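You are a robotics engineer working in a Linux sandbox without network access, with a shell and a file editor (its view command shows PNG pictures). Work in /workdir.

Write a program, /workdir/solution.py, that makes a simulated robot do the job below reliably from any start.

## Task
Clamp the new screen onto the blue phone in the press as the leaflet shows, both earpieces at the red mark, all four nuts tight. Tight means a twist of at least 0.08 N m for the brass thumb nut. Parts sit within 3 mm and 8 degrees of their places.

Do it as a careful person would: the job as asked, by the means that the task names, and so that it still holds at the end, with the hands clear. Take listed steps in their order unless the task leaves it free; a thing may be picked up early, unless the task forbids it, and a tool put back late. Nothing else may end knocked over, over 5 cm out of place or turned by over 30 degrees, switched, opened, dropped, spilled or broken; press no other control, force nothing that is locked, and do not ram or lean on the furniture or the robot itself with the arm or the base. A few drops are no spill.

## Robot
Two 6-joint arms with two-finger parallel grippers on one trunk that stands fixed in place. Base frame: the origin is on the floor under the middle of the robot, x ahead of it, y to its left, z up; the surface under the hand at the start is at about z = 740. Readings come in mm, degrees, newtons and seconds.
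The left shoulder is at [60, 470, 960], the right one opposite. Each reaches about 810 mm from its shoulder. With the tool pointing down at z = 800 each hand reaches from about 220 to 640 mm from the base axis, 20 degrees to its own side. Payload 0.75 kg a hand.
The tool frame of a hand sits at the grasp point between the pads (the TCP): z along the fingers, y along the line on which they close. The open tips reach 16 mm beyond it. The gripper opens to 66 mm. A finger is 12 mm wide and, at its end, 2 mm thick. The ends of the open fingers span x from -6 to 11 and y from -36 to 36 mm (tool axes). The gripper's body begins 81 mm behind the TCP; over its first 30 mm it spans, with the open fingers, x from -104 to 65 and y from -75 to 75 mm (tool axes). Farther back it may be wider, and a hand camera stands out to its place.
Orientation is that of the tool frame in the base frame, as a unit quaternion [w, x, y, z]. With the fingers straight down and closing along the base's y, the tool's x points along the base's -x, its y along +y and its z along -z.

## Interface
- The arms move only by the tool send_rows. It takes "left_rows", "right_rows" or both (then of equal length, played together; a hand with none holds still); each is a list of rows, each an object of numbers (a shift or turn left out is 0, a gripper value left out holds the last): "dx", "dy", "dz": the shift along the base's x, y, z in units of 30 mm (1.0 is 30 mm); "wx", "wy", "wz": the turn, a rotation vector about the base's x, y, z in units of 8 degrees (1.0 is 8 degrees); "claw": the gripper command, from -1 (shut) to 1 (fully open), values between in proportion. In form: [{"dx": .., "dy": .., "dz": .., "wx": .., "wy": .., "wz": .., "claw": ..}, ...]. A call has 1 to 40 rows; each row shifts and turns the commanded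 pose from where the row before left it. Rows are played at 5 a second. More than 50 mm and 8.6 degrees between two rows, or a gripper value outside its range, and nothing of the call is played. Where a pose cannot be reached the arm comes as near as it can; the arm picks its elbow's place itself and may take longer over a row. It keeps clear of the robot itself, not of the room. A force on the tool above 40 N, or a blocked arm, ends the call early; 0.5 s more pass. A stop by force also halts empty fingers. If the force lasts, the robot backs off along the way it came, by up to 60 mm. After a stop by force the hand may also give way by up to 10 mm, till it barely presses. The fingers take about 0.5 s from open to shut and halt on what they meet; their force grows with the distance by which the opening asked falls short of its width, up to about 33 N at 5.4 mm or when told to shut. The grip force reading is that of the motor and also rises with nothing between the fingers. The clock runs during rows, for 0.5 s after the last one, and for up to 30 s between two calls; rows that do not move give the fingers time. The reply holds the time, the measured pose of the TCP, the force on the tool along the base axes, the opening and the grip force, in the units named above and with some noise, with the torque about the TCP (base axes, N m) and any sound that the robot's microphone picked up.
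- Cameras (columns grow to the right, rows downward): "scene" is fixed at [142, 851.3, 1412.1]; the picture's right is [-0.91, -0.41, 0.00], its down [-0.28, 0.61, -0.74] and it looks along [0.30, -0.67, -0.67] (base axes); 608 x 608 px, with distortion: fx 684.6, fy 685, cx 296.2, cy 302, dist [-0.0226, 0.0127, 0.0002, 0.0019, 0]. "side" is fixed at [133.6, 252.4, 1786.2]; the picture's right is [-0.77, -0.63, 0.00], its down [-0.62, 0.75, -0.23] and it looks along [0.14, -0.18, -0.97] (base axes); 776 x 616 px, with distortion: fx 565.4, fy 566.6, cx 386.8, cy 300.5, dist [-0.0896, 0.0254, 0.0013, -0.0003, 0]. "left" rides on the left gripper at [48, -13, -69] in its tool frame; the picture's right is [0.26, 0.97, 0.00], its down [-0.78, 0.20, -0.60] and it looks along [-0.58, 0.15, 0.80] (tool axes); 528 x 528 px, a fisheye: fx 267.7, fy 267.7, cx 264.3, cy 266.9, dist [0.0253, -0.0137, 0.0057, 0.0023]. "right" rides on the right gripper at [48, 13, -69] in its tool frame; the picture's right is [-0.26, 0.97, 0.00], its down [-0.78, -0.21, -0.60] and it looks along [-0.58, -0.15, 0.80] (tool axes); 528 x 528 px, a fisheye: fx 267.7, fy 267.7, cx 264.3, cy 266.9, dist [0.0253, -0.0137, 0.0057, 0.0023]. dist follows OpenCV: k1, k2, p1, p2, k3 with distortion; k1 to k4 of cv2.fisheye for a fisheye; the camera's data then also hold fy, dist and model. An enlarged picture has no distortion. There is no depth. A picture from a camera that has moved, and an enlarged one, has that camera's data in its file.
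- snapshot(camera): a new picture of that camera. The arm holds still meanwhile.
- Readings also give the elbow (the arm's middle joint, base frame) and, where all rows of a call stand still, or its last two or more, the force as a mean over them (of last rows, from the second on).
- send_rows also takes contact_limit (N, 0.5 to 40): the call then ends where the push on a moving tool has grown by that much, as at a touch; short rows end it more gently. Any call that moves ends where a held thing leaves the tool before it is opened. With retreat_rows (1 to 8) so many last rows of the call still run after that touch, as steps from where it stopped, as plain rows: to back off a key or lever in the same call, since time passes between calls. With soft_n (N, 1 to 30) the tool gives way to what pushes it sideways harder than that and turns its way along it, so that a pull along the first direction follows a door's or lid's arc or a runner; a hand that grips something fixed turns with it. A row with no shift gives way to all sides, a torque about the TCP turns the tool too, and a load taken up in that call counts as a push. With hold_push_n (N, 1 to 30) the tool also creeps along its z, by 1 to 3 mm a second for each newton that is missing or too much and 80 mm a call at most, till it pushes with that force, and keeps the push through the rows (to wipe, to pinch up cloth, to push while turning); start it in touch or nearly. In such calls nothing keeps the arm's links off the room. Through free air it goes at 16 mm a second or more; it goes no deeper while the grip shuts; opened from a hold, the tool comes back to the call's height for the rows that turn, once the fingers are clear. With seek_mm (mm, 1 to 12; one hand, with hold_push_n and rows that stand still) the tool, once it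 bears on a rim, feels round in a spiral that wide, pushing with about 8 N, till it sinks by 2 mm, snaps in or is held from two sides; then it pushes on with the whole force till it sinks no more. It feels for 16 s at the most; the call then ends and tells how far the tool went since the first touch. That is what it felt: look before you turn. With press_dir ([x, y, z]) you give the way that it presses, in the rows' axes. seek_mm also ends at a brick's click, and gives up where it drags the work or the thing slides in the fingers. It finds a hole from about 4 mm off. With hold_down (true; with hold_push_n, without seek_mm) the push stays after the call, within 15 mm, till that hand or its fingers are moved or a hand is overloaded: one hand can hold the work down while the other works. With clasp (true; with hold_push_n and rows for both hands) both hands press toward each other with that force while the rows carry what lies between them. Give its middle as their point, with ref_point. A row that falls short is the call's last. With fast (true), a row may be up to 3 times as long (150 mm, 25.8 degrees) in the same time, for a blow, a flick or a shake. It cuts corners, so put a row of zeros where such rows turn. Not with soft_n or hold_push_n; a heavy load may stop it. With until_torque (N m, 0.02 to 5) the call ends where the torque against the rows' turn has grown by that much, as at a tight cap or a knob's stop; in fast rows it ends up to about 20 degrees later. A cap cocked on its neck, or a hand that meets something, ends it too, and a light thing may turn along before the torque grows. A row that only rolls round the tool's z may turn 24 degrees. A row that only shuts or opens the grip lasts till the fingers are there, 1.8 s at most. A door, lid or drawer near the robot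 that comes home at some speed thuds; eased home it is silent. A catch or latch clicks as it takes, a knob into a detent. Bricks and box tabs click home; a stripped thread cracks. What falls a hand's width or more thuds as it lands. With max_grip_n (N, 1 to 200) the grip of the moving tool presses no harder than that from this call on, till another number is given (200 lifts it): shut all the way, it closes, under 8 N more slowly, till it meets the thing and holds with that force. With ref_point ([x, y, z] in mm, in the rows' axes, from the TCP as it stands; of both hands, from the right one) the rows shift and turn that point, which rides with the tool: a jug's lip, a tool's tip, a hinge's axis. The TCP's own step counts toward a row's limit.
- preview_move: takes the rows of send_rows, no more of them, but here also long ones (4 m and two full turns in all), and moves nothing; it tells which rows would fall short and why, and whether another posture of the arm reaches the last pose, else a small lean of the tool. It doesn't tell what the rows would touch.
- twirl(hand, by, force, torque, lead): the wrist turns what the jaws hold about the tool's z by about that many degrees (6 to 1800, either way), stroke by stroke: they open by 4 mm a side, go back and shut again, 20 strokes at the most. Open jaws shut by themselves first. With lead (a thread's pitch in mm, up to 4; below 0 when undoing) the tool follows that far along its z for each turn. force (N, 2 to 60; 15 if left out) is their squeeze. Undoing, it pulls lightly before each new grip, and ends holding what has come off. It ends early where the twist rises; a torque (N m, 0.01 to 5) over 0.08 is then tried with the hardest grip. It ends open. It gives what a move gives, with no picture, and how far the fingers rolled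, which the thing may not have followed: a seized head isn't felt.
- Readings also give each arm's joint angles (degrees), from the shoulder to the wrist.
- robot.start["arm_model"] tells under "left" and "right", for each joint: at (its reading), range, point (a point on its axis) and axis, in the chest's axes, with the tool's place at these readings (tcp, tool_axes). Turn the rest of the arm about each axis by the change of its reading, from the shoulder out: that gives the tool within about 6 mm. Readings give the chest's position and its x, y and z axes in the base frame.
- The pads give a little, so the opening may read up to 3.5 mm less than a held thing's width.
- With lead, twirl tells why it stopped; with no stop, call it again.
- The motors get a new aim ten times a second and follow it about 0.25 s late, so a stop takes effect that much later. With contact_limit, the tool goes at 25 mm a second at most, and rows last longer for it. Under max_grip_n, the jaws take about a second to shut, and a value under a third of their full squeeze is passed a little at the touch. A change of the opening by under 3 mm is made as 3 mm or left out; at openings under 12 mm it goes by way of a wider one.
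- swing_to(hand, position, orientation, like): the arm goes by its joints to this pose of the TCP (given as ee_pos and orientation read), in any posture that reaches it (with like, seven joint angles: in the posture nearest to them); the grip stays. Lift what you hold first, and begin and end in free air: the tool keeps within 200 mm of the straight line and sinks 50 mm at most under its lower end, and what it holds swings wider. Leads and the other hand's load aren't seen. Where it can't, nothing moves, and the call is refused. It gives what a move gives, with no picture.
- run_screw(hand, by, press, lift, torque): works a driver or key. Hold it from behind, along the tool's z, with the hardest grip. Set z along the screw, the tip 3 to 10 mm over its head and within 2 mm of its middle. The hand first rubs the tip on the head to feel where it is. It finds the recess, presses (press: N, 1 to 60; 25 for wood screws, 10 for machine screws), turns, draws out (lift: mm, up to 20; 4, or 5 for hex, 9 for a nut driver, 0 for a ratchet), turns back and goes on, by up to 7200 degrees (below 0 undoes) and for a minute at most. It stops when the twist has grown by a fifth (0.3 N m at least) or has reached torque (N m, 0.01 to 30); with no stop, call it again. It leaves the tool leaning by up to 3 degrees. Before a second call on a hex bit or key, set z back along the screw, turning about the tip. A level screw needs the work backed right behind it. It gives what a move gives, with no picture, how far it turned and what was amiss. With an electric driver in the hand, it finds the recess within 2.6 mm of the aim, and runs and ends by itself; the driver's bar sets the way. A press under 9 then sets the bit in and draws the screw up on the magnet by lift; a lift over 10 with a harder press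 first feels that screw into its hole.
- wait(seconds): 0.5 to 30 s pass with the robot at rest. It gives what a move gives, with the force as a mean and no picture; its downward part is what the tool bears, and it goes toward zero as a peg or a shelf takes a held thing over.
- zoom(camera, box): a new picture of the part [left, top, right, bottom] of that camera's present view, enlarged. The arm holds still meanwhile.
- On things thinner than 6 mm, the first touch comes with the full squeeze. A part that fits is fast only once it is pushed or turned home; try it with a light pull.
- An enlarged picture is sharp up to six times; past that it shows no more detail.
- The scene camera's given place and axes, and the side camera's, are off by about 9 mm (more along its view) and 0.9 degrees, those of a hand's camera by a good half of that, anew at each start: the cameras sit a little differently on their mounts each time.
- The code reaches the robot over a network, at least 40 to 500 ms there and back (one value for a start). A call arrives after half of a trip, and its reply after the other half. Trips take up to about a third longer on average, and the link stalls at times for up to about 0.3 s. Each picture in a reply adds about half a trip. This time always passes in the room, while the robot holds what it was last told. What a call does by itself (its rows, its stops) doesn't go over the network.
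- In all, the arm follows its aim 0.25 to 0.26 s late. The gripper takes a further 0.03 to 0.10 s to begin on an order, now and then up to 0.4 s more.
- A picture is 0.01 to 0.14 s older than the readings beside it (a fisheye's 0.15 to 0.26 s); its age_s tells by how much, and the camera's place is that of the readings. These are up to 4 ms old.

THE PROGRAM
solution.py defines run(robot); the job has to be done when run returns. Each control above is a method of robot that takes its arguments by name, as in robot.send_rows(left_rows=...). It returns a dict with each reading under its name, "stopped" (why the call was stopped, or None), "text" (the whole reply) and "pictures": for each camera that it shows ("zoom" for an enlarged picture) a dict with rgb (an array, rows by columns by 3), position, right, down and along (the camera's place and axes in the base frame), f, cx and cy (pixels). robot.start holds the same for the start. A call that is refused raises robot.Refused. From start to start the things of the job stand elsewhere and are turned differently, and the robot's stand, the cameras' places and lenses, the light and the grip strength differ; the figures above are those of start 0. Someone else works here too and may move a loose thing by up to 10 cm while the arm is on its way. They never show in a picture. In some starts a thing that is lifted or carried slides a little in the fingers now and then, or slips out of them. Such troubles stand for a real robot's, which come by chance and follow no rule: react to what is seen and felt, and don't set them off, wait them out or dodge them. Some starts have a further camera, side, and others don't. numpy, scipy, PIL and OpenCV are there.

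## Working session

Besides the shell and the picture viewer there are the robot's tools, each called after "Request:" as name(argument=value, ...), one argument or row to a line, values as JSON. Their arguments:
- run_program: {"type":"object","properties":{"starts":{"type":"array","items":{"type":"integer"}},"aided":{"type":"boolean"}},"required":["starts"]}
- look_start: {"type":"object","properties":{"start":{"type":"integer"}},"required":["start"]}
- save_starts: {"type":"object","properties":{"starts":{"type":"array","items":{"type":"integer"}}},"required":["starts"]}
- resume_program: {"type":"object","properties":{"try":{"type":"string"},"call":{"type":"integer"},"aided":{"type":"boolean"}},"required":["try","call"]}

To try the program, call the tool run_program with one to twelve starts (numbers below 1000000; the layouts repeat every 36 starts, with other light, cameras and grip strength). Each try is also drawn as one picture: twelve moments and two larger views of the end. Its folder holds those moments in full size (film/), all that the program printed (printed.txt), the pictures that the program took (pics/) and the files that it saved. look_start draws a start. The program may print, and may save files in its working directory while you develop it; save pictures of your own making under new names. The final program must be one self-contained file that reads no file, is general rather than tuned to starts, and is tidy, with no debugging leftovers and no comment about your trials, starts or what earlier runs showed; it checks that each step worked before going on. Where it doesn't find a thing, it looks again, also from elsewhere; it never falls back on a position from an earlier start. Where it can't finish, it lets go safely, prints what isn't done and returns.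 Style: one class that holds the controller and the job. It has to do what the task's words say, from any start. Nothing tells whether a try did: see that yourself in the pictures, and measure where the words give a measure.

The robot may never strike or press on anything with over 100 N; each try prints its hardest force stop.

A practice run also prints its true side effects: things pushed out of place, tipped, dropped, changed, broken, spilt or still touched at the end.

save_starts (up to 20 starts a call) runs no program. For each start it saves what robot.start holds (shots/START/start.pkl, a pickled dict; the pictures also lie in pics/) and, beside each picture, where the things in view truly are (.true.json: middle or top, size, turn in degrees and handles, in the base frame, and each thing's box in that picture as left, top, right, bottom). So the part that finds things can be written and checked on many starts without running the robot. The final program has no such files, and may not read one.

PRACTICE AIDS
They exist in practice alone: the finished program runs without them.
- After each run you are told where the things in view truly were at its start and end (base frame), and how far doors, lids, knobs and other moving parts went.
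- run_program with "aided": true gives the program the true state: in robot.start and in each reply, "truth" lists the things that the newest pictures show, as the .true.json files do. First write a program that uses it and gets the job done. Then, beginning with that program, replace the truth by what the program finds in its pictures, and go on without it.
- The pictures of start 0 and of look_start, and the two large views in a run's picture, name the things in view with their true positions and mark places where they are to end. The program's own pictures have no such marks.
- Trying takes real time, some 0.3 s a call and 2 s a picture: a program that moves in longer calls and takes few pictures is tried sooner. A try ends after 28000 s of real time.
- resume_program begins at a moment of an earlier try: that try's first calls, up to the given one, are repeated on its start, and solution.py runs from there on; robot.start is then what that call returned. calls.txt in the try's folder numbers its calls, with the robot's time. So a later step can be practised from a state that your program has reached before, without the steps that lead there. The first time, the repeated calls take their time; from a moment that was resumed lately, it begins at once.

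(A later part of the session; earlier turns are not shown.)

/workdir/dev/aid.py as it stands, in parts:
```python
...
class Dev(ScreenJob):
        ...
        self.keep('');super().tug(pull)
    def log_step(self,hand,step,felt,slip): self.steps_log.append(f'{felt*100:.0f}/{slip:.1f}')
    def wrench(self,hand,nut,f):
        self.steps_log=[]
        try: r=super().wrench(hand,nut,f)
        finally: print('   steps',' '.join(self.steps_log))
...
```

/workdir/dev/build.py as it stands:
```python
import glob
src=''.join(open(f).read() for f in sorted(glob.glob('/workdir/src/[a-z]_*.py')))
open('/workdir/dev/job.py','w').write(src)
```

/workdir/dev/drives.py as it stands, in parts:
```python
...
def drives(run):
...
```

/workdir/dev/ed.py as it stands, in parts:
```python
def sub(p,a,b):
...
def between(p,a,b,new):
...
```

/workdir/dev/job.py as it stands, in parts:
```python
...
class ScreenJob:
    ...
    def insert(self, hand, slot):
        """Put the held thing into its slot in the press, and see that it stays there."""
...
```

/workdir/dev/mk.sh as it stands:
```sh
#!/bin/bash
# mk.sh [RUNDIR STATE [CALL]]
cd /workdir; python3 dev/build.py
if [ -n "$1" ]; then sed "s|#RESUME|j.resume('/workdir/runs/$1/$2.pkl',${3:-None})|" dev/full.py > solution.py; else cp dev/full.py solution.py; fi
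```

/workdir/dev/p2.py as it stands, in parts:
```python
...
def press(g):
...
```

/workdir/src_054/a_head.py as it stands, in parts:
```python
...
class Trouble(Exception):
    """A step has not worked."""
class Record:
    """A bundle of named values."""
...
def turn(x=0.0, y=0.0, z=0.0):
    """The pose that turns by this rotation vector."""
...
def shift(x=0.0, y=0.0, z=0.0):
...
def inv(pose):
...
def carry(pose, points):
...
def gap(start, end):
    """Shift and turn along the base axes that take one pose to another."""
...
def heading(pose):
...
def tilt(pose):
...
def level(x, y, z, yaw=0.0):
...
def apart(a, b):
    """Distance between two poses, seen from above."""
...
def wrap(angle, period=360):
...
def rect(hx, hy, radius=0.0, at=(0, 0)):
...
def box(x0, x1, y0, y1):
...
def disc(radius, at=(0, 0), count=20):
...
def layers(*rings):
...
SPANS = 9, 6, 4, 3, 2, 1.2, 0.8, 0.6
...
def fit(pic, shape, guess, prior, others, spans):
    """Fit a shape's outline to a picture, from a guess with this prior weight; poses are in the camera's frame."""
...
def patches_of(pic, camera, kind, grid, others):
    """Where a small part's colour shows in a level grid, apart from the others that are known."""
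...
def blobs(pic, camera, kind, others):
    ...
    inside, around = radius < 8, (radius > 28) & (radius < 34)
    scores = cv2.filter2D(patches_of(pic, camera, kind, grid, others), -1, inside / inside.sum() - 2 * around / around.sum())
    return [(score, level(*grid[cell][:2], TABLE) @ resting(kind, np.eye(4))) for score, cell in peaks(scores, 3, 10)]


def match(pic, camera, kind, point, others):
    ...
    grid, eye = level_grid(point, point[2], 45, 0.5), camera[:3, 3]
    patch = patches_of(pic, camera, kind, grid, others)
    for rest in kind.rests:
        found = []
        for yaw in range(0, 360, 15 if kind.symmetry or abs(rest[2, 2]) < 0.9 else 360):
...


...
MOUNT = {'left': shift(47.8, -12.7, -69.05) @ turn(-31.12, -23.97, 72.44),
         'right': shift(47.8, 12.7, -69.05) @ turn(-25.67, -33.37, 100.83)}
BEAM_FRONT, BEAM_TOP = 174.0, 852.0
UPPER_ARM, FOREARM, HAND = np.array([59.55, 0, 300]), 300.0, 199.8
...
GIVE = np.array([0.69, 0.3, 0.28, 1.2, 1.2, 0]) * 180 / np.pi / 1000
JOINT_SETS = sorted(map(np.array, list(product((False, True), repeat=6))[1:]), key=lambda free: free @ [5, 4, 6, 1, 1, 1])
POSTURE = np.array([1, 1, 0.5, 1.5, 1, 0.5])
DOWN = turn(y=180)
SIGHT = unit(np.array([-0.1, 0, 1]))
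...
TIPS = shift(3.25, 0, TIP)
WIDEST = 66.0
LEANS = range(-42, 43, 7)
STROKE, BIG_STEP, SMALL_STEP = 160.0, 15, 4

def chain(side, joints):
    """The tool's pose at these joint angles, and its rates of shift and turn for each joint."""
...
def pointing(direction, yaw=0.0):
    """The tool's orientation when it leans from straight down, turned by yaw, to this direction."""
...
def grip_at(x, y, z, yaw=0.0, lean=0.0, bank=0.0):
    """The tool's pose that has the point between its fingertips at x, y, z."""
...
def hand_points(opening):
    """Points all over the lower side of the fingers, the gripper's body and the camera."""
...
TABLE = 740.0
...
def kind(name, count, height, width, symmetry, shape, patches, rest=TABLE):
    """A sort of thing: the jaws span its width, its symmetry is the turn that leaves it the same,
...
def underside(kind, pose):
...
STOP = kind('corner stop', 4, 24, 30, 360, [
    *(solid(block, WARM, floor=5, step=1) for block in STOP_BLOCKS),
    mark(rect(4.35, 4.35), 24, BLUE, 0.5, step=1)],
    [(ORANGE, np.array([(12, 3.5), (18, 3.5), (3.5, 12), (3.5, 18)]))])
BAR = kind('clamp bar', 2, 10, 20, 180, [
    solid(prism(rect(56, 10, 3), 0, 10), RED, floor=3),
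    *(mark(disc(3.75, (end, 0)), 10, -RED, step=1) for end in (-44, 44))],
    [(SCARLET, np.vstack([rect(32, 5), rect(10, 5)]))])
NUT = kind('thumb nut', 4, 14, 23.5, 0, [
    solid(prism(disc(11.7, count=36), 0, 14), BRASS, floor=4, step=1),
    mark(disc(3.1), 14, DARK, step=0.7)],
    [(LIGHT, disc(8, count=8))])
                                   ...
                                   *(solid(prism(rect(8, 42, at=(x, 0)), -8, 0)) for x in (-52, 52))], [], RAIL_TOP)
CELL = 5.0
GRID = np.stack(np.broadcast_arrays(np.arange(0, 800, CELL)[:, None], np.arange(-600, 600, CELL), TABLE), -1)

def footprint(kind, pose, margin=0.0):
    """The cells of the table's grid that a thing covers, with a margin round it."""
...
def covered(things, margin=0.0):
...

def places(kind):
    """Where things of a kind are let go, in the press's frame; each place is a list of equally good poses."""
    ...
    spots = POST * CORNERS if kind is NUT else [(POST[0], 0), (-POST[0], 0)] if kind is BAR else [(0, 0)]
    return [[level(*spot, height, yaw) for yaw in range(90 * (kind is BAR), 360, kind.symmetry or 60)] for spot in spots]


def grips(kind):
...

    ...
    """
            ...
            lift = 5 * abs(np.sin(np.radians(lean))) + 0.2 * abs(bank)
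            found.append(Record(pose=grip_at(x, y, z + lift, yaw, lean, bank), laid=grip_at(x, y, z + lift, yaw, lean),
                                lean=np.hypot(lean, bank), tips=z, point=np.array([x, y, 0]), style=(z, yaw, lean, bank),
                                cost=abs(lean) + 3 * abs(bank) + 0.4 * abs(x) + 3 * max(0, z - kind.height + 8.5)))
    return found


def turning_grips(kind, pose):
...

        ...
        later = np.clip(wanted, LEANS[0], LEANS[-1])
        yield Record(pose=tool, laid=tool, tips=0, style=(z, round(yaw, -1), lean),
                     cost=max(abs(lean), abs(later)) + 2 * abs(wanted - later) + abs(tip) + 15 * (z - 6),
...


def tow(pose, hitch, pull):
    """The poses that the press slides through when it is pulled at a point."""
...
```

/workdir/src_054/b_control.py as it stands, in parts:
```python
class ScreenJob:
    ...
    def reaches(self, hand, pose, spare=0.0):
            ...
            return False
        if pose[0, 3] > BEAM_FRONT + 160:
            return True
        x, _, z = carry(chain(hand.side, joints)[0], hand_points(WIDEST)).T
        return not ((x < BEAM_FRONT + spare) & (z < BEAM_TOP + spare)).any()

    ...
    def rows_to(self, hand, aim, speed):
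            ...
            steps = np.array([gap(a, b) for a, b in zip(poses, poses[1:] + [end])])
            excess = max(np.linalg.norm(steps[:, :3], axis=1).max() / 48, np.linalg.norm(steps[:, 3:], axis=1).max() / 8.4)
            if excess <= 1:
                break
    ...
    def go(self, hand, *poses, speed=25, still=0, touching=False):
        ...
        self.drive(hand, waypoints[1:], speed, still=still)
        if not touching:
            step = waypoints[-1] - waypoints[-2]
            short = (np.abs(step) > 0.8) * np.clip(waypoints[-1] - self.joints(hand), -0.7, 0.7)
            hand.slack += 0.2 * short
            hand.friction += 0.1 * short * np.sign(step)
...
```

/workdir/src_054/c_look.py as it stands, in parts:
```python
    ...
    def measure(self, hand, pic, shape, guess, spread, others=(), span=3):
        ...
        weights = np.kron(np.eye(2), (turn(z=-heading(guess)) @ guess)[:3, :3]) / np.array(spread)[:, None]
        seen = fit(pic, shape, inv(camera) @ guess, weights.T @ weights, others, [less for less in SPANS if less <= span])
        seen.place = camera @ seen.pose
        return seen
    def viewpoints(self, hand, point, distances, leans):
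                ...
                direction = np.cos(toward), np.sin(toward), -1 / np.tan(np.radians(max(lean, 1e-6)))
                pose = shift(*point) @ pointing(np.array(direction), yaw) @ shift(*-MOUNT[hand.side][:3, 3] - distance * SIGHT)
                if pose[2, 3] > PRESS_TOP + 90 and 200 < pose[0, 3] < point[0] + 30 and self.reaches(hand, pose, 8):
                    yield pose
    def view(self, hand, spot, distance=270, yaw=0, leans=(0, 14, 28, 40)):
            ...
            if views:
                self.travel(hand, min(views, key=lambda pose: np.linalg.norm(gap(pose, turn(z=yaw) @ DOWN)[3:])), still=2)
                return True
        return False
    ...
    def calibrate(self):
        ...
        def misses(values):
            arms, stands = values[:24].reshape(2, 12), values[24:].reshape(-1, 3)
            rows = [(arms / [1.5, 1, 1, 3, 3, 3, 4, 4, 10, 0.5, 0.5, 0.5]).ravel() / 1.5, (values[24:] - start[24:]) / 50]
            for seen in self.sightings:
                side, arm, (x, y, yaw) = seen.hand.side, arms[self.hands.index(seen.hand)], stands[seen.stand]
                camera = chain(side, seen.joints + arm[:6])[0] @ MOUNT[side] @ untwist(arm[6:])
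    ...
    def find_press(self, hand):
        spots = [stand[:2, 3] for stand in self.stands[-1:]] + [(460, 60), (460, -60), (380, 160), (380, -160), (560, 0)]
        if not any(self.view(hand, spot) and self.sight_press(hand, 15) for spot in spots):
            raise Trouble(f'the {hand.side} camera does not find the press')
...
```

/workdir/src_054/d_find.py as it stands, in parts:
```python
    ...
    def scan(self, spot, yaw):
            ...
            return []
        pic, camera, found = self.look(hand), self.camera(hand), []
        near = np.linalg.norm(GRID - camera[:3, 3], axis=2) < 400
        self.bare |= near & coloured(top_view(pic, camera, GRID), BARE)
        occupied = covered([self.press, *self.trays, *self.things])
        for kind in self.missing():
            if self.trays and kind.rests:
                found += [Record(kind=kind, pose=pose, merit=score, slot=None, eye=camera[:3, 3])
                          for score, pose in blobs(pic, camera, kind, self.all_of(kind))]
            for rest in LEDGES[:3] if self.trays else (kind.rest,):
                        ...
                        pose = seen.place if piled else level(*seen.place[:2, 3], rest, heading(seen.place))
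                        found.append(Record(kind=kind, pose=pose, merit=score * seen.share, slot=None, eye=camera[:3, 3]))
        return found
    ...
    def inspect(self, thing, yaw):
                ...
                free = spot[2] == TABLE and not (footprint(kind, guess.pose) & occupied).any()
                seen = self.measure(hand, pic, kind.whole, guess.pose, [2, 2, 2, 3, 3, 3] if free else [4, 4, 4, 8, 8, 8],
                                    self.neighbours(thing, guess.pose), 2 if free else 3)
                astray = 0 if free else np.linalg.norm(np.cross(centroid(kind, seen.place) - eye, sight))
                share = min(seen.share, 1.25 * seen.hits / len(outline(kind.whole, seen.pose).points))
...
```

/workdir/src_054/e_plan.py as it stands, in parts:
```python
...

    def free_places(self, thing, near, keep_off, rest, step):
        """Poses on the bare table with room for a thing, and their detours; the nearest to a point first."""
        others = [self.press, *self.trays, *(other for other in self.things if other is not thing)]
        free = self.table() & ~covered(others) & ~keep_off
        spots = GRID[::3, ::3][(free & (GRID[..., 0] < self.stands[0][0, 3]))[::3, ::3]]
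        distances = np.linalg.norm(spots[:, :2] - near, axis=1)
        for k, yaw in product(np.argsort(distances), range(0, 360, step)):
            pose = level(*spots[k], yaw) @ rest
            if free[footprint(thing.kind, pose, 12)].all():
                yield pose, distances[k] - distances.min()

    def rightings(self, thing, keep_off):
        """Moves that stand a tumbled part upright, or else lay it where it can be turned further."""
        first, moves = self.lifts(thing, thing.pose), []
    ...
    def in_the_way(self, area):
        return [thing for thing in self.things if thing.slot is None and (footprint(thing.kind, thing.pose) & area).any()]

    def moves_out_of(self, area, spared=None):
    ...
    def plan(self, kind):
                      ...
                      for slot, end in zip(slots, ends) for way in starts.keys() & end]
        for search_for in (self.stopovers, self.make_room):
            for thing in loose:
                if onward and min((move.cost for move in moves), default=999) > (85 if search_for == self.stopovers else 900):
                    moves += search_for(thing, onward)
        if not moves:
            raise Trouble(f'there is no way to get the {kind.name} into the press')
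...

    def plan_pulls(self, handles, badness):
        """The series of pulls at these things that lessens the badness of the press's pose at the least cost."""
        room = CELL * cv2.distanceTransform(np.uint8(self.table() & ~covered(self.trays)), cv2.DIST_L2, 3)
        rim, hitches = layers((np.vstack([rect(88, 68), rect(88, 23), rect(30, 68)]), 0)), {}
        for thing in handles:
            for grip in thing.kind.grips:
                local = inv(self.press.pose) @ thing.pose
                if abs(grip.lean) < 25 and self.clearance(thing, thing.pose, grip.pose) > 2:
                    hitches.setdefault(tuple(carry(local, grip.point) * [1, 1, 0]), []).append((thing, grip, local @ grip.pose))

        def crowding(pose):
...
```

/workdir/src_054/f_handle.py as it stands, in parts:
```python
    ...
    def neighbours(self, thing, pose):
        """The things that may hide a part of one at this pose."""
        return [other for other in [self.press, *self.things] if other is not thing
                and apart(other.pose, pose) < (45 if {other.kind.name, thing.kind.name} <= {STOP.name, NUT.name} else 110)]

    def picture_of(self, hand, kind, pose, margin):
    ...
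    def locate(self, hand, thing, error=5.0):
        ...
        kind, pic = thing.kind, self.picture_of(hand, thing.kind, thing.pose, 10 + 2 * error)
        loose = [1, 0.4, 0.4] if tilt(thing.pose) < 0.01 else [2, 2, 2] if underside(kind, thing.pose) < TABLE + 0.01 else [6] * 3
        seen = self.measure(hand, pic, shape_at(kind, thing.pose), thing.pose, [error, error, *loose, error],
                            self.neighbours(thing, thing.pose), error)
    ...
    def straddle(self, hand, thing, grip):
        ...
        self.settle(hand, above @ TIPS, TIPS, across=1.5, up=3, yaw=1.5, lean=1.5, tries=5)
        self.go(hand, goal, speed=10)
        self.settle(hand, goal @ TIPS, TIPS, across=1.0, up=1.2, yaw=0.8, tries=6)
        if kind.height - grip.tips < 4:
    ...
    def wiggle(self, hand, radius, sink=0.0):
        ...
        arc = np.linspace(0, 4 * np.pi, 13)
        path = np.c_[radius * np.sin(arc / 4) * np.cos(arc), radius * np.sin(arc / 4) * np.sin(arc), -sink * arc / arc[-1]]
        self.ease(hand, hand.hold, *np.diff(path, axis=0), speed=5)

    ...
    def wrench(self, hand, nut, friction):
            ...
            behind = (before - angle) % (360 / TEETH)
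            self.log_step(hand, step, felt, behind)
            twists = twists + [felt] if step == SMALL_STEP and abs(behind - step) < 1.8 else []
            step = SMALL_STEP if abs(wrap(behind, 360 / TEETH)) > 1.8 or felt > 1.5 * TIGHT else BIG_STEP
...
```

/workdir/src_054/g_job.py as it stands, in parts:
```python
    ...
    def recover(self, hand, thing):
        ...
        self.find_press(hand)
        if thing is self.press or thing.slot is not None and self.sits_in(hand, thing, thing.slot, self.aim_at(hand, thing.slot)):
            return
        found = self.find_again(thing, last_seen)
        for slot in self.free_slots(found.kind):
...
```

```bash
cd /workdir; cat > /tmp/e1.py <<'E'
from ed import *
sub('a_head.py',"WIDEST = 66.0\n","WIDEST = 66.0\nWRIST = layers((box(-104, 65, -30, 30), -135), (disc(60), -HAND))\n")
sub('b_control.py',"x, _, z = carry(chain(hand.side, joints)[0], hand_points(WIDEST)).T","x, _, z = carry(chain(hand.side, joints)[0], np.vstack([hand_points(WIDEST), WRIST])).T")
sub('b_control.py',"if pose[0, 3] > BEAM_FRONT + 160:","if pose[0, 3] > BEAM_FRONT + 220:")
sub('b_control.py',"""        if not touching:
            step = waypoints[-1] - waypoints[-2]
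            short = (np.abs(step) > 0.8) * np.clip(waypoints[-1] - self.joints(hand), -0.7, 0.7)
""","""        step, short = waypoints[-1] - waypoints[-2], waypoints[-1] - self.joints(hand)
        if not touching and np.abs(short).max() < 4:
            short = (np.abs(step) > 0.8) * np.clip(short, -0.7, 0.7)
""")
sub('f_handle.py',"""        self.go(hand, goal, speed=10)
        self.settle(hand, goal @ TIPS""","""        if np.linalg.norm(gap(self.tool(hand), above)[:3]) > 12:
            raise Trouble(f'the {hand.side} hand does not get down to the {kind.name}')
        self.go(hand, goal, speed=10)
        self.settle(hand, goal @ TIPS""")
sub('a_head.py',"style=(z, round(yaw, -1), lean)","style=(z, round(yaw / 30) % 12, lean)")
between('e_plan.py',"    def free_places(","    def rightings(",'''    def free_places(self, thing, near, keep_off, rest, step):
        """Poses with room for a thing, and their detours; first those near a point and well inside the table."""
        others = [self.press, *self.trays, *(other for other in self.things if other is not thing)]
        free = self.table() & ~covered(others) & ~keep_off
        cells = free & (GRID[..., 0] < self.stands[0][0, 3]) & (np.indices(free.shape) % 3 == 0).all(0)
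        spots = GRID[cells]
        distances = np.linalg.norm(spots[:, :2] - near, axis=1) + 2 * np.maximum(0, 70 - inland(self.table())[cells])
        for k, yaw in product(np.argsort(distances), range(0, 360, step)):
            pose = level(*spots[k], yaw) @ rest
            if free[footprint(thing.kind, pose, 12)].all():
                yield pose, distances[k] - distances.min()

''')
sub('e_plan.py',"room = CELL * cv2.distanceTransform(np.uint8(self.table() & ~covered(self.trays)), cv2.DIST_L2, 3)","room = inland(self.table() & ~covered(self.trays))")
sub('a_head.py',"def places(kind):",'''def inland(area):
    """How far each cell of the grid lies inside an area."""
    return CELL * cv2.distanceTransform(np.uint8(area), cv2.DIST_L2, 3)


def places(kind):''')
E
cat dev/ed.py; PYTHONPATH=dev python3 /tmp/e1.py; python3 dev/build.py; sed -n '/def free_places/,/def stopovers/p' dev/job.py
cat > /tmp/miss2.py <<'E'
import sys;sys.path.insert(0,'/workdir/dev')
from drives import *
j=ScreenJob(Record(start={}))
n=0;last=None
for run in ('049','051','052','053','054'):
    for d in drives(run):
        if d['who'][0]!='go': continue
        who=[w for w in d['who'] if w!='go'][0]
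        G=chain(d['side'],d['goal'])[0];A=chain(d['side'],d['after'])[0];m=gap(G,A)
        x,_,z=carry(G,WRIST).T
        depth=np.minimum(BEAM_FRONT-x,BEAM_TOP-z).max()
        if depth>-12:
            key=(d['run'],tuple((G[:3,3]/8).round()))
            if key!=last: print(d['run'],'%.0f'%d['t'],who,'depth %.0f'%depth,G[:3,3].round(),m[:3].round())
            last=key
E
python3 /tmp/miss2.py | head -70
```

```text
def sub(p,a,b):
    p='/workdir/src/'+p if '/' not in p else p
    s=open(p).read();assert a in s,(p,a);open(p,'w').write(s.replace(a,b))
def between(p,a,b,new):
    p='/workdir/src/'+p if '/' not in p else p
    s=open(p).read();i=s.index(a);k=s.index(b,i) if b else len(s);open(p,'w').write(s[:i]+new+s[k:])
    def free_places(self, thing, near, keep_off, rest, step):
        """Poses with room for a thing, and their detours; first those near a point and well inside the table."""
        others = [self.press, *self.trays, *(other for other in self.things if other is not thing)]
        free = self.table() & ~covered(others) & ~keep_off
        cells = free & (GRID[..., 0] < self.stands[0][0, 3]) & (np.indices(free.shape) % 3 == 0).all(0)
        spots = GRID[cells]
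        distances = np.linalg.norm(spots[:, :2] - near, axis=1) + 2 * np.maximum(0, 70 - inland(self.table())[cells])
        for k, yaw in product(np.argsort(distances), range(0, 360, step)):
            pose = level(*spots[k], yaw) @ rest
            if free[footprint(thing.kind, pose, 12)].all():
                yield pose, distances[k] - distances.min()

    def rightings(self, thing, keep_off):
        """Moves that stand a tumbled part upright, or else lay it where it can be turned further."""
        first, moves = self.lifts(thing, thing.pose), []
        for way in sorted(first, key=first.get)[:6]:
            hand, grip = way
            places = islice(self.free_places(thing, (350, -200 * SIDE[hand.side]), keep_off, grip.rest, 30), 0, 1500, 5)
            options = ((pose, cost) for pose, _ in places for cost in self.holds(thing, pose, [way]).values())
            for pose, cost in islice(options, 16):
                later = min(self.lifts(thing, pose).values(), default=400)
                moves.append(Record(thing=thing, way=way, goal=pose, slot=None, cost=first[way] + cost + later))
        return moves

    def stopovers(self, thing, onward, keep_off=np.False_):
049_start9 958 travel depth -11 [ 296. -178.  792.] [-1.  2. -3.]
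049_start9 960 straddle depth -11 [ 296. -178.  762.] [-0.  1. -1.]
049_start9 962 straddle depth -11 [ 296. -178.  750.] [-1.  0.  0.]
052_start10 880 travel depth 20 [286. 174. 784.] [-1.  4. -2.]
052_start10 882 set_down depth 25 [287. 174. 764.] [-1.  1.  0.]
052_start10 885 let_go depth -7 [286. 173. 814.] [-1. -1.  1.]
052_start12 270 straddle depth -9 [ 368. -230.  771.] [-1.  1. -1.]
052_start12 272 straddle depth -6 [ 368. -230.  753.] [-1. -1.  1.]
052_start4 415 travel depth -3 [ 295. -161.  792.] [-2. -2. -1.]
052_start8 346 travel depth 14 [321. 118. 797.] [-2.  4. 31.]
052_start8 430 travel depth 10 [329. 108. 797.] [ 1. -1. 28.]
052_start8 433 straddle depth 9 [328. 108. 786.] [ 0. -3. 34.]
052_start8 447 straddle depth 9 [328. 108. 758.] [ 1. -9. 39.]
052_start8 618 straddle depth -3 [338. 109. 760.] [ 1. -1. -1.]
052_start8 1438 travel depth -1 [ 321. -151.  800.] [-1. -2. -3.]
052_start8 1477 travel depth -1 [ 321. -142.  800.] [-1. -3. -1.]
052_start8 1480 straddle depth 3 [ 319. -141.  778.] [-2. -1. -1.]
052_start8 1483 straddle depth 19 [ 319. -141.  760.] [-1. -1. 14.]
052_start8 1496 pick depth 1 [ 320. -138.  807.] [-1. -1. 13.]
052_start8 1501 travel depth 1 [ 320. -138.  794.] [-1. -2. -3.]
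052_start8 1503 set_down depth 4 [ 320. -138.  774.] [-0. -1. -2.]
052_start8 1506 let_go depth -0 [ 321. -138.  822.] [-1.  1. -1.]
052_start8 1548 travel depth 6 [ 316. -136.  800.] [ 2. -1. -1.]
052_start8 1551 straddle depth 10 [ 315. -136.  778.] [ 0. -0. -1.]
052_start8 1552 straddle depth 20 [ 314. -135.  760.] [ 1.  0. 16.]
052_start8 1603 travel depth 6 [ 315. -129.  800.] [ 1.  0. -3.]
052_start8 1606 straddle depth 10 [ 314. -130.  778.] [0. 2. 1.]
052_start8 1612 straddle depth 20 [ 313. -129.  760.] [ 1.  8. 16.]
052_start8 1927 travel depth 7 [308. 183. 800.] [ 1.  0. -1.]
052_start8 1929 straddle depth 12 [305. 180. 777.] [ 0.  0. -0.]
052_start8 1930 straddle depth 25 [305. 180. 758.] [ 0. -2. 17.]
053_start1 458 travel depth 5 [ 330. -180.  776.] [-2. -6. -3.]
053_start1 460 set_down depth 5 [ 330. -180.  755.] [ 0. -1.  1.]
053_start1 464 let_go depth 4 [ 331. -181.  805.] [-0.  2.  0.]
053_start13 304 travel depth -6 [323. 169. 802.] [-0. -0. -1.]
053_start13 307 straddle depth -11 [326. 170. 790.] [-1.  1. -0.]
053_start13 309 straddle depth -10 [324. 170. 761.] [-2.  0.  1.]
053_start13 319 pick depth -11 [326. 170. 796.] [-1.  0. -1.]
053_start13 432 travel depth 8 [ 335. -228.  781.] [-3. -1. 48.]
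053_start13 438 set_down depth 7 [ 335. -228.  762.] [ 1.  2. 66.]
053_start16 255 straddle depth -7 [335.  53. 755.] [-1. -1.  2.]
053_start44 1942 travel depth -1 [311. 156. 781.] [-2.  4. -2.]
053_start44 1944 set_down depth -1 [311. 156. 761.] [ 0. -1. -0.]
054_start39 1691 travel depth 5 [338. 213. 797.] [-1. -1. 29.]
054_start39 1695 straddle depth 5 [339. 213. 778.] [-3. -3. 49.]
054_start39 1713 straddle depth 4 [339. 213. 761.] [-3. -6. 66.]
054_start39 1800 travel depth 5 [338. 213. 797.] [-3. -1. 29.]
054_start39 1803 straddle depth 5 [339. 213. 778.] [-4. -2. 50.]
054_start39 1822 straddle depth 4 [340. 213. 761.] [-5. -3. 67.]
054_start39 1911 travel depth 4 [338. 213. 797.] [-2. -1. 29.]
054_start39 1914 straddle depth 5 [339. 213. 778.] [-4. -2. 49.]
054_start39 1932 straddle depth 4 [339. 213. 761.] [-5. -3. 65.]
054_start39 2019 travel depth 5 [338. 213. 797.] [-2. -0. 29.]
054_start39 2022 straddle depth 4 [339. 213. 778.] [-4. -2. 49.]
054_start39 2041 straddle depth 4 [340. 213. 761.] [-7. -3. 64.]
054_start39 2269 straddle depth -10 [344. 213. 763.] [-4.  5. -1.]
```

```bash
cd /workdir; (timeout 570 python3 dev/plansim.py 0-13 2>&1 | cut -c1-260); awk 'length>120 {print FILENAME": "FNR": "length}' src/*.py
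```

```text
0 ok (371,160,7) moves 25 worst 107 back 3 cpu 50: barL107>/28 nutR47> nutR48> PULLl(369,101,14) PULLl(341,69,20) screR78/21 barR66/21 nutR42> nutR43> PULLl(365,122,8) PULLl(370,156,21)
1 ok (490,33,-2) moves 24 worst 55 back 10 cpu 52: stopR48> nutL41> PULLl(441,66,8) PULLl(393,36,-4) PULLl(380,24,-5) nutR51> PULLl(428,64,5) PULLl(485,42,-1)
2 ok (460,51,177) moves 24 worst 197 back 30 cpu 77: nutR41> nutR41> PULLl(417,25,-171) PULLl(369,35,170) stopL72/28 screR197>/42 nutR46> nutR41> PULLl(431,53,178)
3 ok (565,91,-8) moves 32 worst 157 back 5 cpu 86: stopL54> stopL48> barL49> PULLl(506,121,3) PULLl(488,141,-6) PULLl(436,107,3) nutR41> screR157>/21 padR83> platR49> barR85/28 nutR40> nutR45> nutR40> nutR46> PULLl(495,89,-1) PULLl(560,91,-9)
4 ok (468,52,-10) moves 24 worst 72 back 9 cpu 45: barR47> nutR41> PULLl(411,63,-30) PULLl(381,6,-17) stopL72/28 nutR48> nutR42> PULLl(399,68,-6) PULLl(463,44,-4)
5 ok (502,-7,2) moves 24 worst 93 back 10 cpu 57: stopL46> stopL47> PULLl(454,24,10) PULLr(400,18,-4) stopL58/21 bezeL81/21 nutR93>/21 nutR93>/21 PULLr(461,-11,-8) PULLr(496,-15,-8)
6 ok (532,49,0) moves 26 worst 144 back 12 cpu 56: stopL48> nutR41> nutL43> screR144>/28 PULLl(480,20,-9) PULLl(423,-14,2) PULLl(405,1,8) stopL71/21 bezeL86/21 nutR84> PULLl(457,39,14) PULLl(522,41,7)
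7 ok (468,-1,-7) moves 23 worst 52 back 10 cpu 44: stopL46> PULLl(435,1,3) nutR44> PULLr(409,4,-10) nutR52> nutR41> PULLr(474,6,-11)
8 ok (491,108,4) moves 26 worst 107 back 9 cpu 49: barR49> PULLl(430,116,13) PULLl(389,64,8) PULLl(379,66,16) screR75/21 padR71/21 barR107> barR73/28 nutR50> nutR43> nutR47> PULLl(424,109,8) PULLl(483,111,6)
9 ok (422,52,2) moves 22 worst 62 back 1 cpu 44: nutR45> nutR44> PULLl(400,20,0) stopL62/21 nutR48> nutR45> PULLl(421,53,-2)
10 ok (437,55,-4) moves 24 worst 121 back 18 cpu 47: stopR47> stopL49> barL121> PULLl(389,27,9) PULLl(375,9,9) nutR44> nutR50> PULLl(423,43,-1)
11 ok (431,17,2) moves 19 worst 74 back 32 cpu 37: PULLr(399,16,-5) nutR51> nutR74>
12 ok (540,-20,-1) moves 27 worst 151 back 22 cpu 76: stopL47> stopL46> barR47> PULLr(489,6,-14) PULLl(438,-24,-5) PULLl(400,-5,0) stopL72/28 bezeL151>/28 screR111/28 nutR76> nutR86> PULLr(458,-28,7) PULLr(520,-30,8)
13 ok (504,105,2) moves 27 worst 77 back 12 cpu 58: barL57> nutR42> nutR43> PULLl(462,136,-12) PULLl(410,107,-4) PULLl(366,62,1) screR77/21 padR74/21 nutR43> nutR41> nutR45> PULLl(428,92,10) PULLl(494,100,11)
src/a_head.py: 350: 125
src/a_head.py: 415: 122
src/a_head.py: 631: 121
src/a_head.py: 658: 121
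src/b_control.py: 85: 123
src/c_look.py: 31: 122
src/c_look.py: 40: 127
src/c_look.py: 49: 122
src/c_look.py: 87: 122
src/c_look.py: 106: 121
src/d_find.py: 27: 122
src/d_find.py: 54: 122
src/e_plan.py: 91: 122
src/e_plan.py: 129: 126
src/e_plan.py: 164: 128
src/e_plan.py: 167: 124
src/e_plan.py: 168: 135
src/e_plan.py: 174: 138
src/e_plan.py: 185: 127
src/e_plan.py: 186: 136
src/f_handle.py: 6: 123
src/f_handle.py: 16: 130
src/f_handle.py: 108: 123
src/g_job.py: 68: 130
```

```bash
cd /workdir; cat > /tmp/e2.py <<'E'
from ed import *
sub('a_head.py',"""    scores = cv2.filter2D(patches_of(pic, camera, kind, grid, others), -1, inside / inside.sum() - 2 * around / around.sum())
""","""    patch = patches_of(pic, camera, kind, grid, others)
    scores = cv2.filter2D(patch, -1, inside / inside.sum() - 2 * around / around.sum())
""")
sub('a_head.py',"""JOINT_SETS = sorted(map(np.array, list(product((False, True), repeat=6))[1:]), key=lambda free: free @ [5, 4, 6, 1, 1, 1])
""","""JOINT_SETS = sorted(np.array(list(product((False, True), repeat=6))[1:]), key=lambda free: free @ [5, 4, 6, 1, 1, 1])
""")
sub('a_head.py',"""    return [[level(*spot, height, yaw) for yaw in range(90 * (kind is BAR), 360, kind.symmetry or 60)] for spot in spots]
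""","""    yaws = range(90 * (kind is BAR), 360, kind.symmetry or 60)
    return [[level(*spot, height, yaw) for yaw in yaws] for spot in spots]
""")
sub('a_head.py',"""            found.append(Record(pose=grip_at(x, y, z + lift, yaw, lean, bank), laid=grip_at(x, y, z + lift, yaw, lean),
                                lean=np.hypot(lean, bank), tips=z, point=np.array([x, y, 0]), style=(z, yaw, lean, bank),
                                cost=""","""            found.append(Record(pose=grip_at(x, y, z + lift, yaw, lean, bank), laid=grip_at(x, y, z + lift, yaw, lean),
                                point=np.array([x, y, 0]), tips=z, lean=np.hypot(lean, bank),
                                style=(z, yaw, lean, bank),
                                cost=""")
sub('b_control.py',"""            excess = max(np.linalg.norm(steps[:, :3], axis=1).max() / 48, np.linalg.norm(steps[:, 3:], axis=1).max() / 8.4)
""","""            excess = (np.linalg.norm(steps.reshape(-1, 2, 3), axis=2) / [48, 8.4]).max()
""")
sub('c_look.py',"""        seen = fit(pic, shape, inv(camera) @ guess, weights.T @ weights, others, [less for less in SPANS if less <= span])
""","""        spans = [less for less in SPANS if less <= span]
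        seen = fit(pic, shape, inv(camera) @ guess, weights.T @ weights, others, spans)
""")
sub('c_look.py',"""                pose = shift(*point) @ pointing(np.array(direction), yaw) @ shift(*-MOUNT[hand.side][:3, 3] - distance * SIGHT)
""","""                ahead = MOUNT[hand.side][:3, 3] + distance * SIGHT
                pose = shift(*point) @ pointing(np.array(direction), yaw) @ shift(*-ahead)
""")
sub('c_look.py',"""                self.travel(hand, min(views, key=lambda pose: np.linalg.norm(gap(pose, turn(z=yaw) @ DOWN)[3:])), still=2)
""","""                best = min(views, key=lambda pose: np.linalg.norm(gap(pose, turn(z=yaw) @ DOWN)[3:]))
                self.travel(hand, best, still=2)
""")
sub('c_look.py',"""            rows = [(arms / [1.5, 1, 1, 3, 3, 3, 4, 4, 10, 0.5, 0.5, 0.5]).ravel() / 1.5, (values[24:] - start[24:]) / 50]
""","""            rows = [(arms / [1.5, 1, 1, 3, 3, 3, 4, 4, 10, 0.5, 0.5, 0.5]).ravel() / 1.5,
                    (values[24:] - start[24:]) / 50]
""")
sub('c_look.py',"""        spots = [stand[:2, 3] for stand in self.stands[-1:]] + [(460, 60), (460, -60), (380, 160), (380, -160), (560, 0)]
""","""        spots = [stand[:2, 3] for stand in self.stands[-1:]] + LOOKOUTS
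""")
sub('a_head.py',"CELL = 5.0\n","LOOKOUTS = [(460, 60), (460, -60), (380, 160), (380, -160), (560, 0)]\nCELL = 5.0\n")
sub('d_find.py',"""        pic, camera, found = self.look(hand), self.camera(hand), []
        near = np.linalg.norm(GRID - camera[:3, 3], axis=2) < 400
""","""        pic, camera, found = self.look(hand), self.camera(hand), []
        find = partial(Record, slot=None, eye=camera[:3, 3])
        near = np.linalg.norm(GRID - camera[:3, 3], axis=2) < 400
""")
sub('d_find.py',"""                found += [Record(kind=kind, pose=pose, merit=score, slot=None, eye=camera[:3, 3])
""","""                found += [find(kind=kind, pose=pose, merit=score)
""")
sub('d_find.py',"found.append(Record(kind=kind, pose=pose, merit=score * seen.share, slot=None, eye=camera[:3, 3]))","found.append(find(kind=kind, pose=pose, merit=score * seen.share))")
sub('d_find.py',"""                seen = self.measure(hand, pic, kind.whole, guess.pose, [2, 2, 2, 3, 3, 3] if free else [4, 4, 4, 8, 8, 8],
                                    self.neighbours(thing, guess.pose), 2 if free else 3)
""","""                spread, span = ([2, 2, 2, 3, 3, 3], 2) if free else ([4, 4, 4, 8, 8, 8], 3)
                seen = self.measure(hand, pic, kind.whole, guess.pose, spread, self.neighbours(thing, guess.pose), span)
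""")
sub('e_plan.py',"""        return [thing for thing in self.things if thing.slot is None and (footprint(thing.kind, thing.pose) & area).any()]
""","""        return [thing for thing in self.things if thing.slot is None and area[footprint(thing.kind, thing.pose)].any()]
""")
sub('e_plan.py',"""        for search_for in (self.stopovers, self.make_room):
            for thing in loose:
                if onward and min((move.cost for move in moves), default=999) > (85 if search_for == self.stopovers else 900):
                    moves += search_for(thing, onward)
""","""        for (search_for, bearable), thing in product(((self.stopovers, 85), (self.make_room, 900)), loose):
            if onward and all(move.cost > bearable for move in moves):
                moves += search_for(thing, onward)
""")
between('e_plan.py',"    def plan_pulls(",None,'''    def hitches(self, handles):
        """The points of the press at which it can be pulled by these things, each with its ways to take hold."""
        found = {}
        for thing in handles:
            local = inv(self.press.pose) @ thing.pose
            for grip, hand in product(thing.kind.grips, self.hands):
                if grip.lean < 25 and self.clearance(thing, thing.pose, grip.pose) > 2:
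                    way = Record(hand=hand, thing=thing, grip=grip, tool=local @ grip.pose)
                    found.setdefault(tuple(carry(local, grip.point) * [1, 1, 0]), []).append(way)
        return found

    def plan_pulls(self, handles, badness):
        """The series of pulls at these things that lessens the badness of the press's pose at the least cost."""
        room, hitches = inland(self.table() & ~covered(self.trays)), self.hitches(handles)
        rim = layers((np.vstack([rect(88, 68), rect(88, 23), rect(30, 68)]), 0))

        def crowding(pose):
            cells = np.clip(np.rint((carry(pose, rim) - GRID[0, 0])[:, :2] / CELL), 0, np.array(room.shape) - 1)
            turned = abs(wrap(heading(pose) - heading(self.stands[0])))
            return 2 * np.maximum(0, 12 - room[tuple(np.int32(cells.T))]).sum() + max(0, turned - 15)

        def manned(option):
            first, last = option.path[0], option.path[-1]
            for way in sorted(hitches[option.hitch], key=lambda way: (
                    way.grip.cost + 40 * abs((first @ way.tool)[:2, 0] @ option.direction), way.hand.side)):
                tools = (shift(z=z) @ pose @ way.tool for pose in (first, last) for z in (0, 50))
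                if all(self.reaches(way.hand, tool, 15) for tool in tools):
                    option.pulls = [*option.pulls, Record(path=option.path, **vars(way))]
                    return True
            return False

        best = Record(pulls=[], path=[self.press.pose], spent=0.0, cost=badness(self.press.pose))
        beam = [best]
        for _ in range(4):
            options = []
            for before, hitch, direction, length in product(beam, hitches, disc(1, count=16), (20, 40, 65)):
                path = tow(before.path[-1], np.array(hitch), length * direction)
                tighter = max(map(crowding, path[1::2] + path[-1:])) - crowding(path[0])
                spent = before.spent + 8 + length / 30 + max(0, tighter)
                options.append(Record(pulls=before.pulls, hitch=hitch, direction=direction, path=path,
                                      spent=spent, cost=spent + badness(path[-1])))
            beam = list(islice(filter(manned, sorted(options, key=lambda option: option.cost)), 10))
            best = min([best, *beam], key=lambda option: option.cost)
        return best.pulls

''')
sub('e_plan.py',"""            for grip, hand in product(thing.kind.grips, self.hands):
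                if grip.lean < 25 and self.clearance(thing, thing.pose, grip.pose) > 2:
                    way = Record(hand=hand, thing=thing, grip=grip, tool=local @ grip.pose)
                    found.setdefault(tuple(carry(local, grip.point) * [1, 1, 0]), []).append(way)
""","""            for grip in thing.kind.grips:
                if grip.lean < 25 and self.clearance(thing, thing.pose, grip.pose) > 2:
                    ways = found.setdefault(tuple(carry(local, grip.point) * [1, 1, 0]), [])
                    ways += [Record(hand=hand, thing=thing, grip=grip, tool=local @ grip.pose) for hand in self.hands]
""")
sub('f_handle.py',"""        return [other for other in [self.press, *self.things] if other is not thing
                and apart(other.pose, pose) < (45 if {other.kind.name, thing.kind.name} <= {STOP.name, NUT.name} else 110)]
""","""        return [other for other in [self.press, *self.things] if other is not thing
                and apart(other.pose, pose) < (45 if other.kind.rests and thing.kind.rests else 110)]
""")
sub('f_handle.py',"""        loose = [1, 0.4, 0.4] if tilt(thing.pose) < 0.01 else [2, 2, 2] if underside(kind, thing.pose) < TABLE + 0.01 else [6] * 3
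""","""        on_table = underside(kind, thing.pose) < TABLE + 0.01
        loose = [1, 0.4, 0.4] if tilt(thing.pose) < 0.01 else [2, 2, 2] if on_table else [6, 6, 6]
""")
sub('f_handle.py',"""        path = np.c_[radius * np.sin(arc / 4) * np.cos(arc), radius * np.sin(arc / 4) * np.sin(arc), -sink * arc / arc[-1]]
""","""        swell = radius * np.sin(arc / 4)
        path = np.c_[swell * np.cos(arc), swell * np.sin(arc), -sink * arc / arc[-1]]
""")
sub('f_handle.py',"            self.log_step(hand, step, felt, behind)\n","")
sub('g_job.py',"""        if thing is self.press or thing.slot is not None and self.sits_in(hand, thing, thing.slot, self.aim_at(hand, thing.slot)):
            return
""","""        if thing is self.press:
            return
        if thing.slot is not None and self.sits_in(hand, thing, thing.slot, self.aim_at(hand, thing.slot)):
            return
""")
E
PYTHONPATH=dev python3 /tmp/e2.py; python3 dev/build.py; awk 'length>120 {print FILENAME": "FNR": "length}' dev/job.py; grep -n ' $' dev/job.py; python3 -m pyflakes dev/job.py 2>&1 | head; python3 - <<'E'
import re,ast
s=open('/workdir/dev/job.py').read()
t=ast.parse(s)
names=[]
for n in ast.walk(t):
    if isinstance(n,ast.FunctionDef): names.append(n.name)
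for n in t.body:
    if isinstance(n,ast.Assign):
        for x in ast.walk(n.targets[0]):
            if isinstance(x,ast.Name): names.append(x.id)
    if isinstance(n,(ast.Import,ast.ImportFrom)): names+=[a.asname or a.name for a in n.names]
print([n for n in names if len(re.findall(r'\b'+n+r'\b',s))<2])
print(re.findall(r'\n\n\n    [#d]',s))
E
tail -5 src/d_find.py src/e_plan.py src/f_handle.py | cat -A | cut -c1-80
```

```text
python3.13: No module named pyflakes
[]
['\n\n\n    #']tail: option used in invalid context -- 5
```

```bash
cd /workdir; python3 - <<'E'
import re
p='src/f_handle.py';s=open(p).read().rstrip('\n')+'\n\n';open(p,'w').write(s)
p='src/g_job.py';s=open(p).read().lstrip('\n').rstrip('\n')+'\n';open(p,'w').write(s)
E
python3 dev/build.py; grep -n -B3 -A2 '# -----.* the job$' dev/job.py; sed -i "s/^    def wrench(self,hand,nut,f):/    def wrench(self,hand,nut,f):/" dev/aid.py; python3 - <<'E'
p='/workdir/dev/aid.py';s=open(p).read()
s=s.replace("""    def log_step(self,hand,step,felt,slip): self.steps_log.append(f'{felt*100:.0f}/{slip:.1f}')
""","""    def knurl(self,hand,nut):
        a=super().knurl(hand,nut)
        if self.rolled: self.steps_log.append(f'{self.rolled[1]*100:.0f}/{(self.angle-a)%10:.1f}')
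        self.angle=a;return a
    def roll(self,hand,angle,*a,**k):
        r=super().roll(hand,angle,*a,**k);self.rolled=(angle,r-getattr(self,'fric',0));return r
""").replace("        self.steps_log=[]\n","        self.steps_log=[];self.rolled=None;self.fric=f\n")
open(p,'w').write(s)
E
timeout 500 python3 dev/plansim.py 0-3 2>&1 | cut -c1-260
```

```text
1582-            self.stands.append(path[int(np.clip(done + 0.5, 0, last))])
1583-        self.go(hand, shift(z=start[2, 3] - self.tool(hand)[2, 3]) @ self.tool(hand), speed=10, touching=True)
1584-
1585:    # ------------------------------------------------------------------ the job
1586-
1587-    def aim_at(self, hand, slot):
0 ok (371,160,7) moves 25 worst 107 back 3 cpu 55: barL107>/28 nutR47> nutR48> PULLl(369,101,14) PULLl(341,69,20) screR78/21 barR66/21 nutR42> nutR43> PULLl(365,122,8) PULLl(370,156,21)
1 ok (490,33,-2) moves 24 worst 55 back 10 cpu 58: stopR48> nutL41> PULLl(441,66,8) PULLl(393,36,-4) PULLl(380,24,-5) nutR51> PULLl(428,64,5) PULLl(485,42,-1)
2 ok (460,51,177) moves 24 worst 197 back 30 cpu 91: nutR41> nutR41> PULLl(417,25,-171) PULLl(369,35,170) stopL72/28 screR197>/42 nutR46> nutR41> PULLl(431,53,178)
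3 ok (565,91,-8) moves 32 worst 157 back 5 cpu 102: stopL54> stopL48> barL49> PULLl(506,121,3) PULLl(488,141,-6) PULLl(436,107,3) nutR41> screR157>/21 padR83> platR49> barR85/28 nutR40> nutR45> nutR40> nutR46> PULLl(495,89,-1) PULLl(560,91,-9)
```

```bash
cd /workdir; dev/mk.sh; cp -r src src_055; cat solution.py; df -h /workdir | tail -1
```

```text
import sys; sys.path.insert(0,'/workdir/dev')
from aid import *
def run(robot):
    j=Dev(robot)
    #RESUME
    try: j.work()
    except Exception:
        import traceback;traceback.print_exc(file=sys.stdout)
    print('END t',j.now['time_s'],'calls',j.calls,'cpu',round(time.process_time()),'rss',resource.getrusage(0).ru_maxrss>>10)
    print('\n'*3000)
/dev/vda        252G   28G   54G  34% /
```

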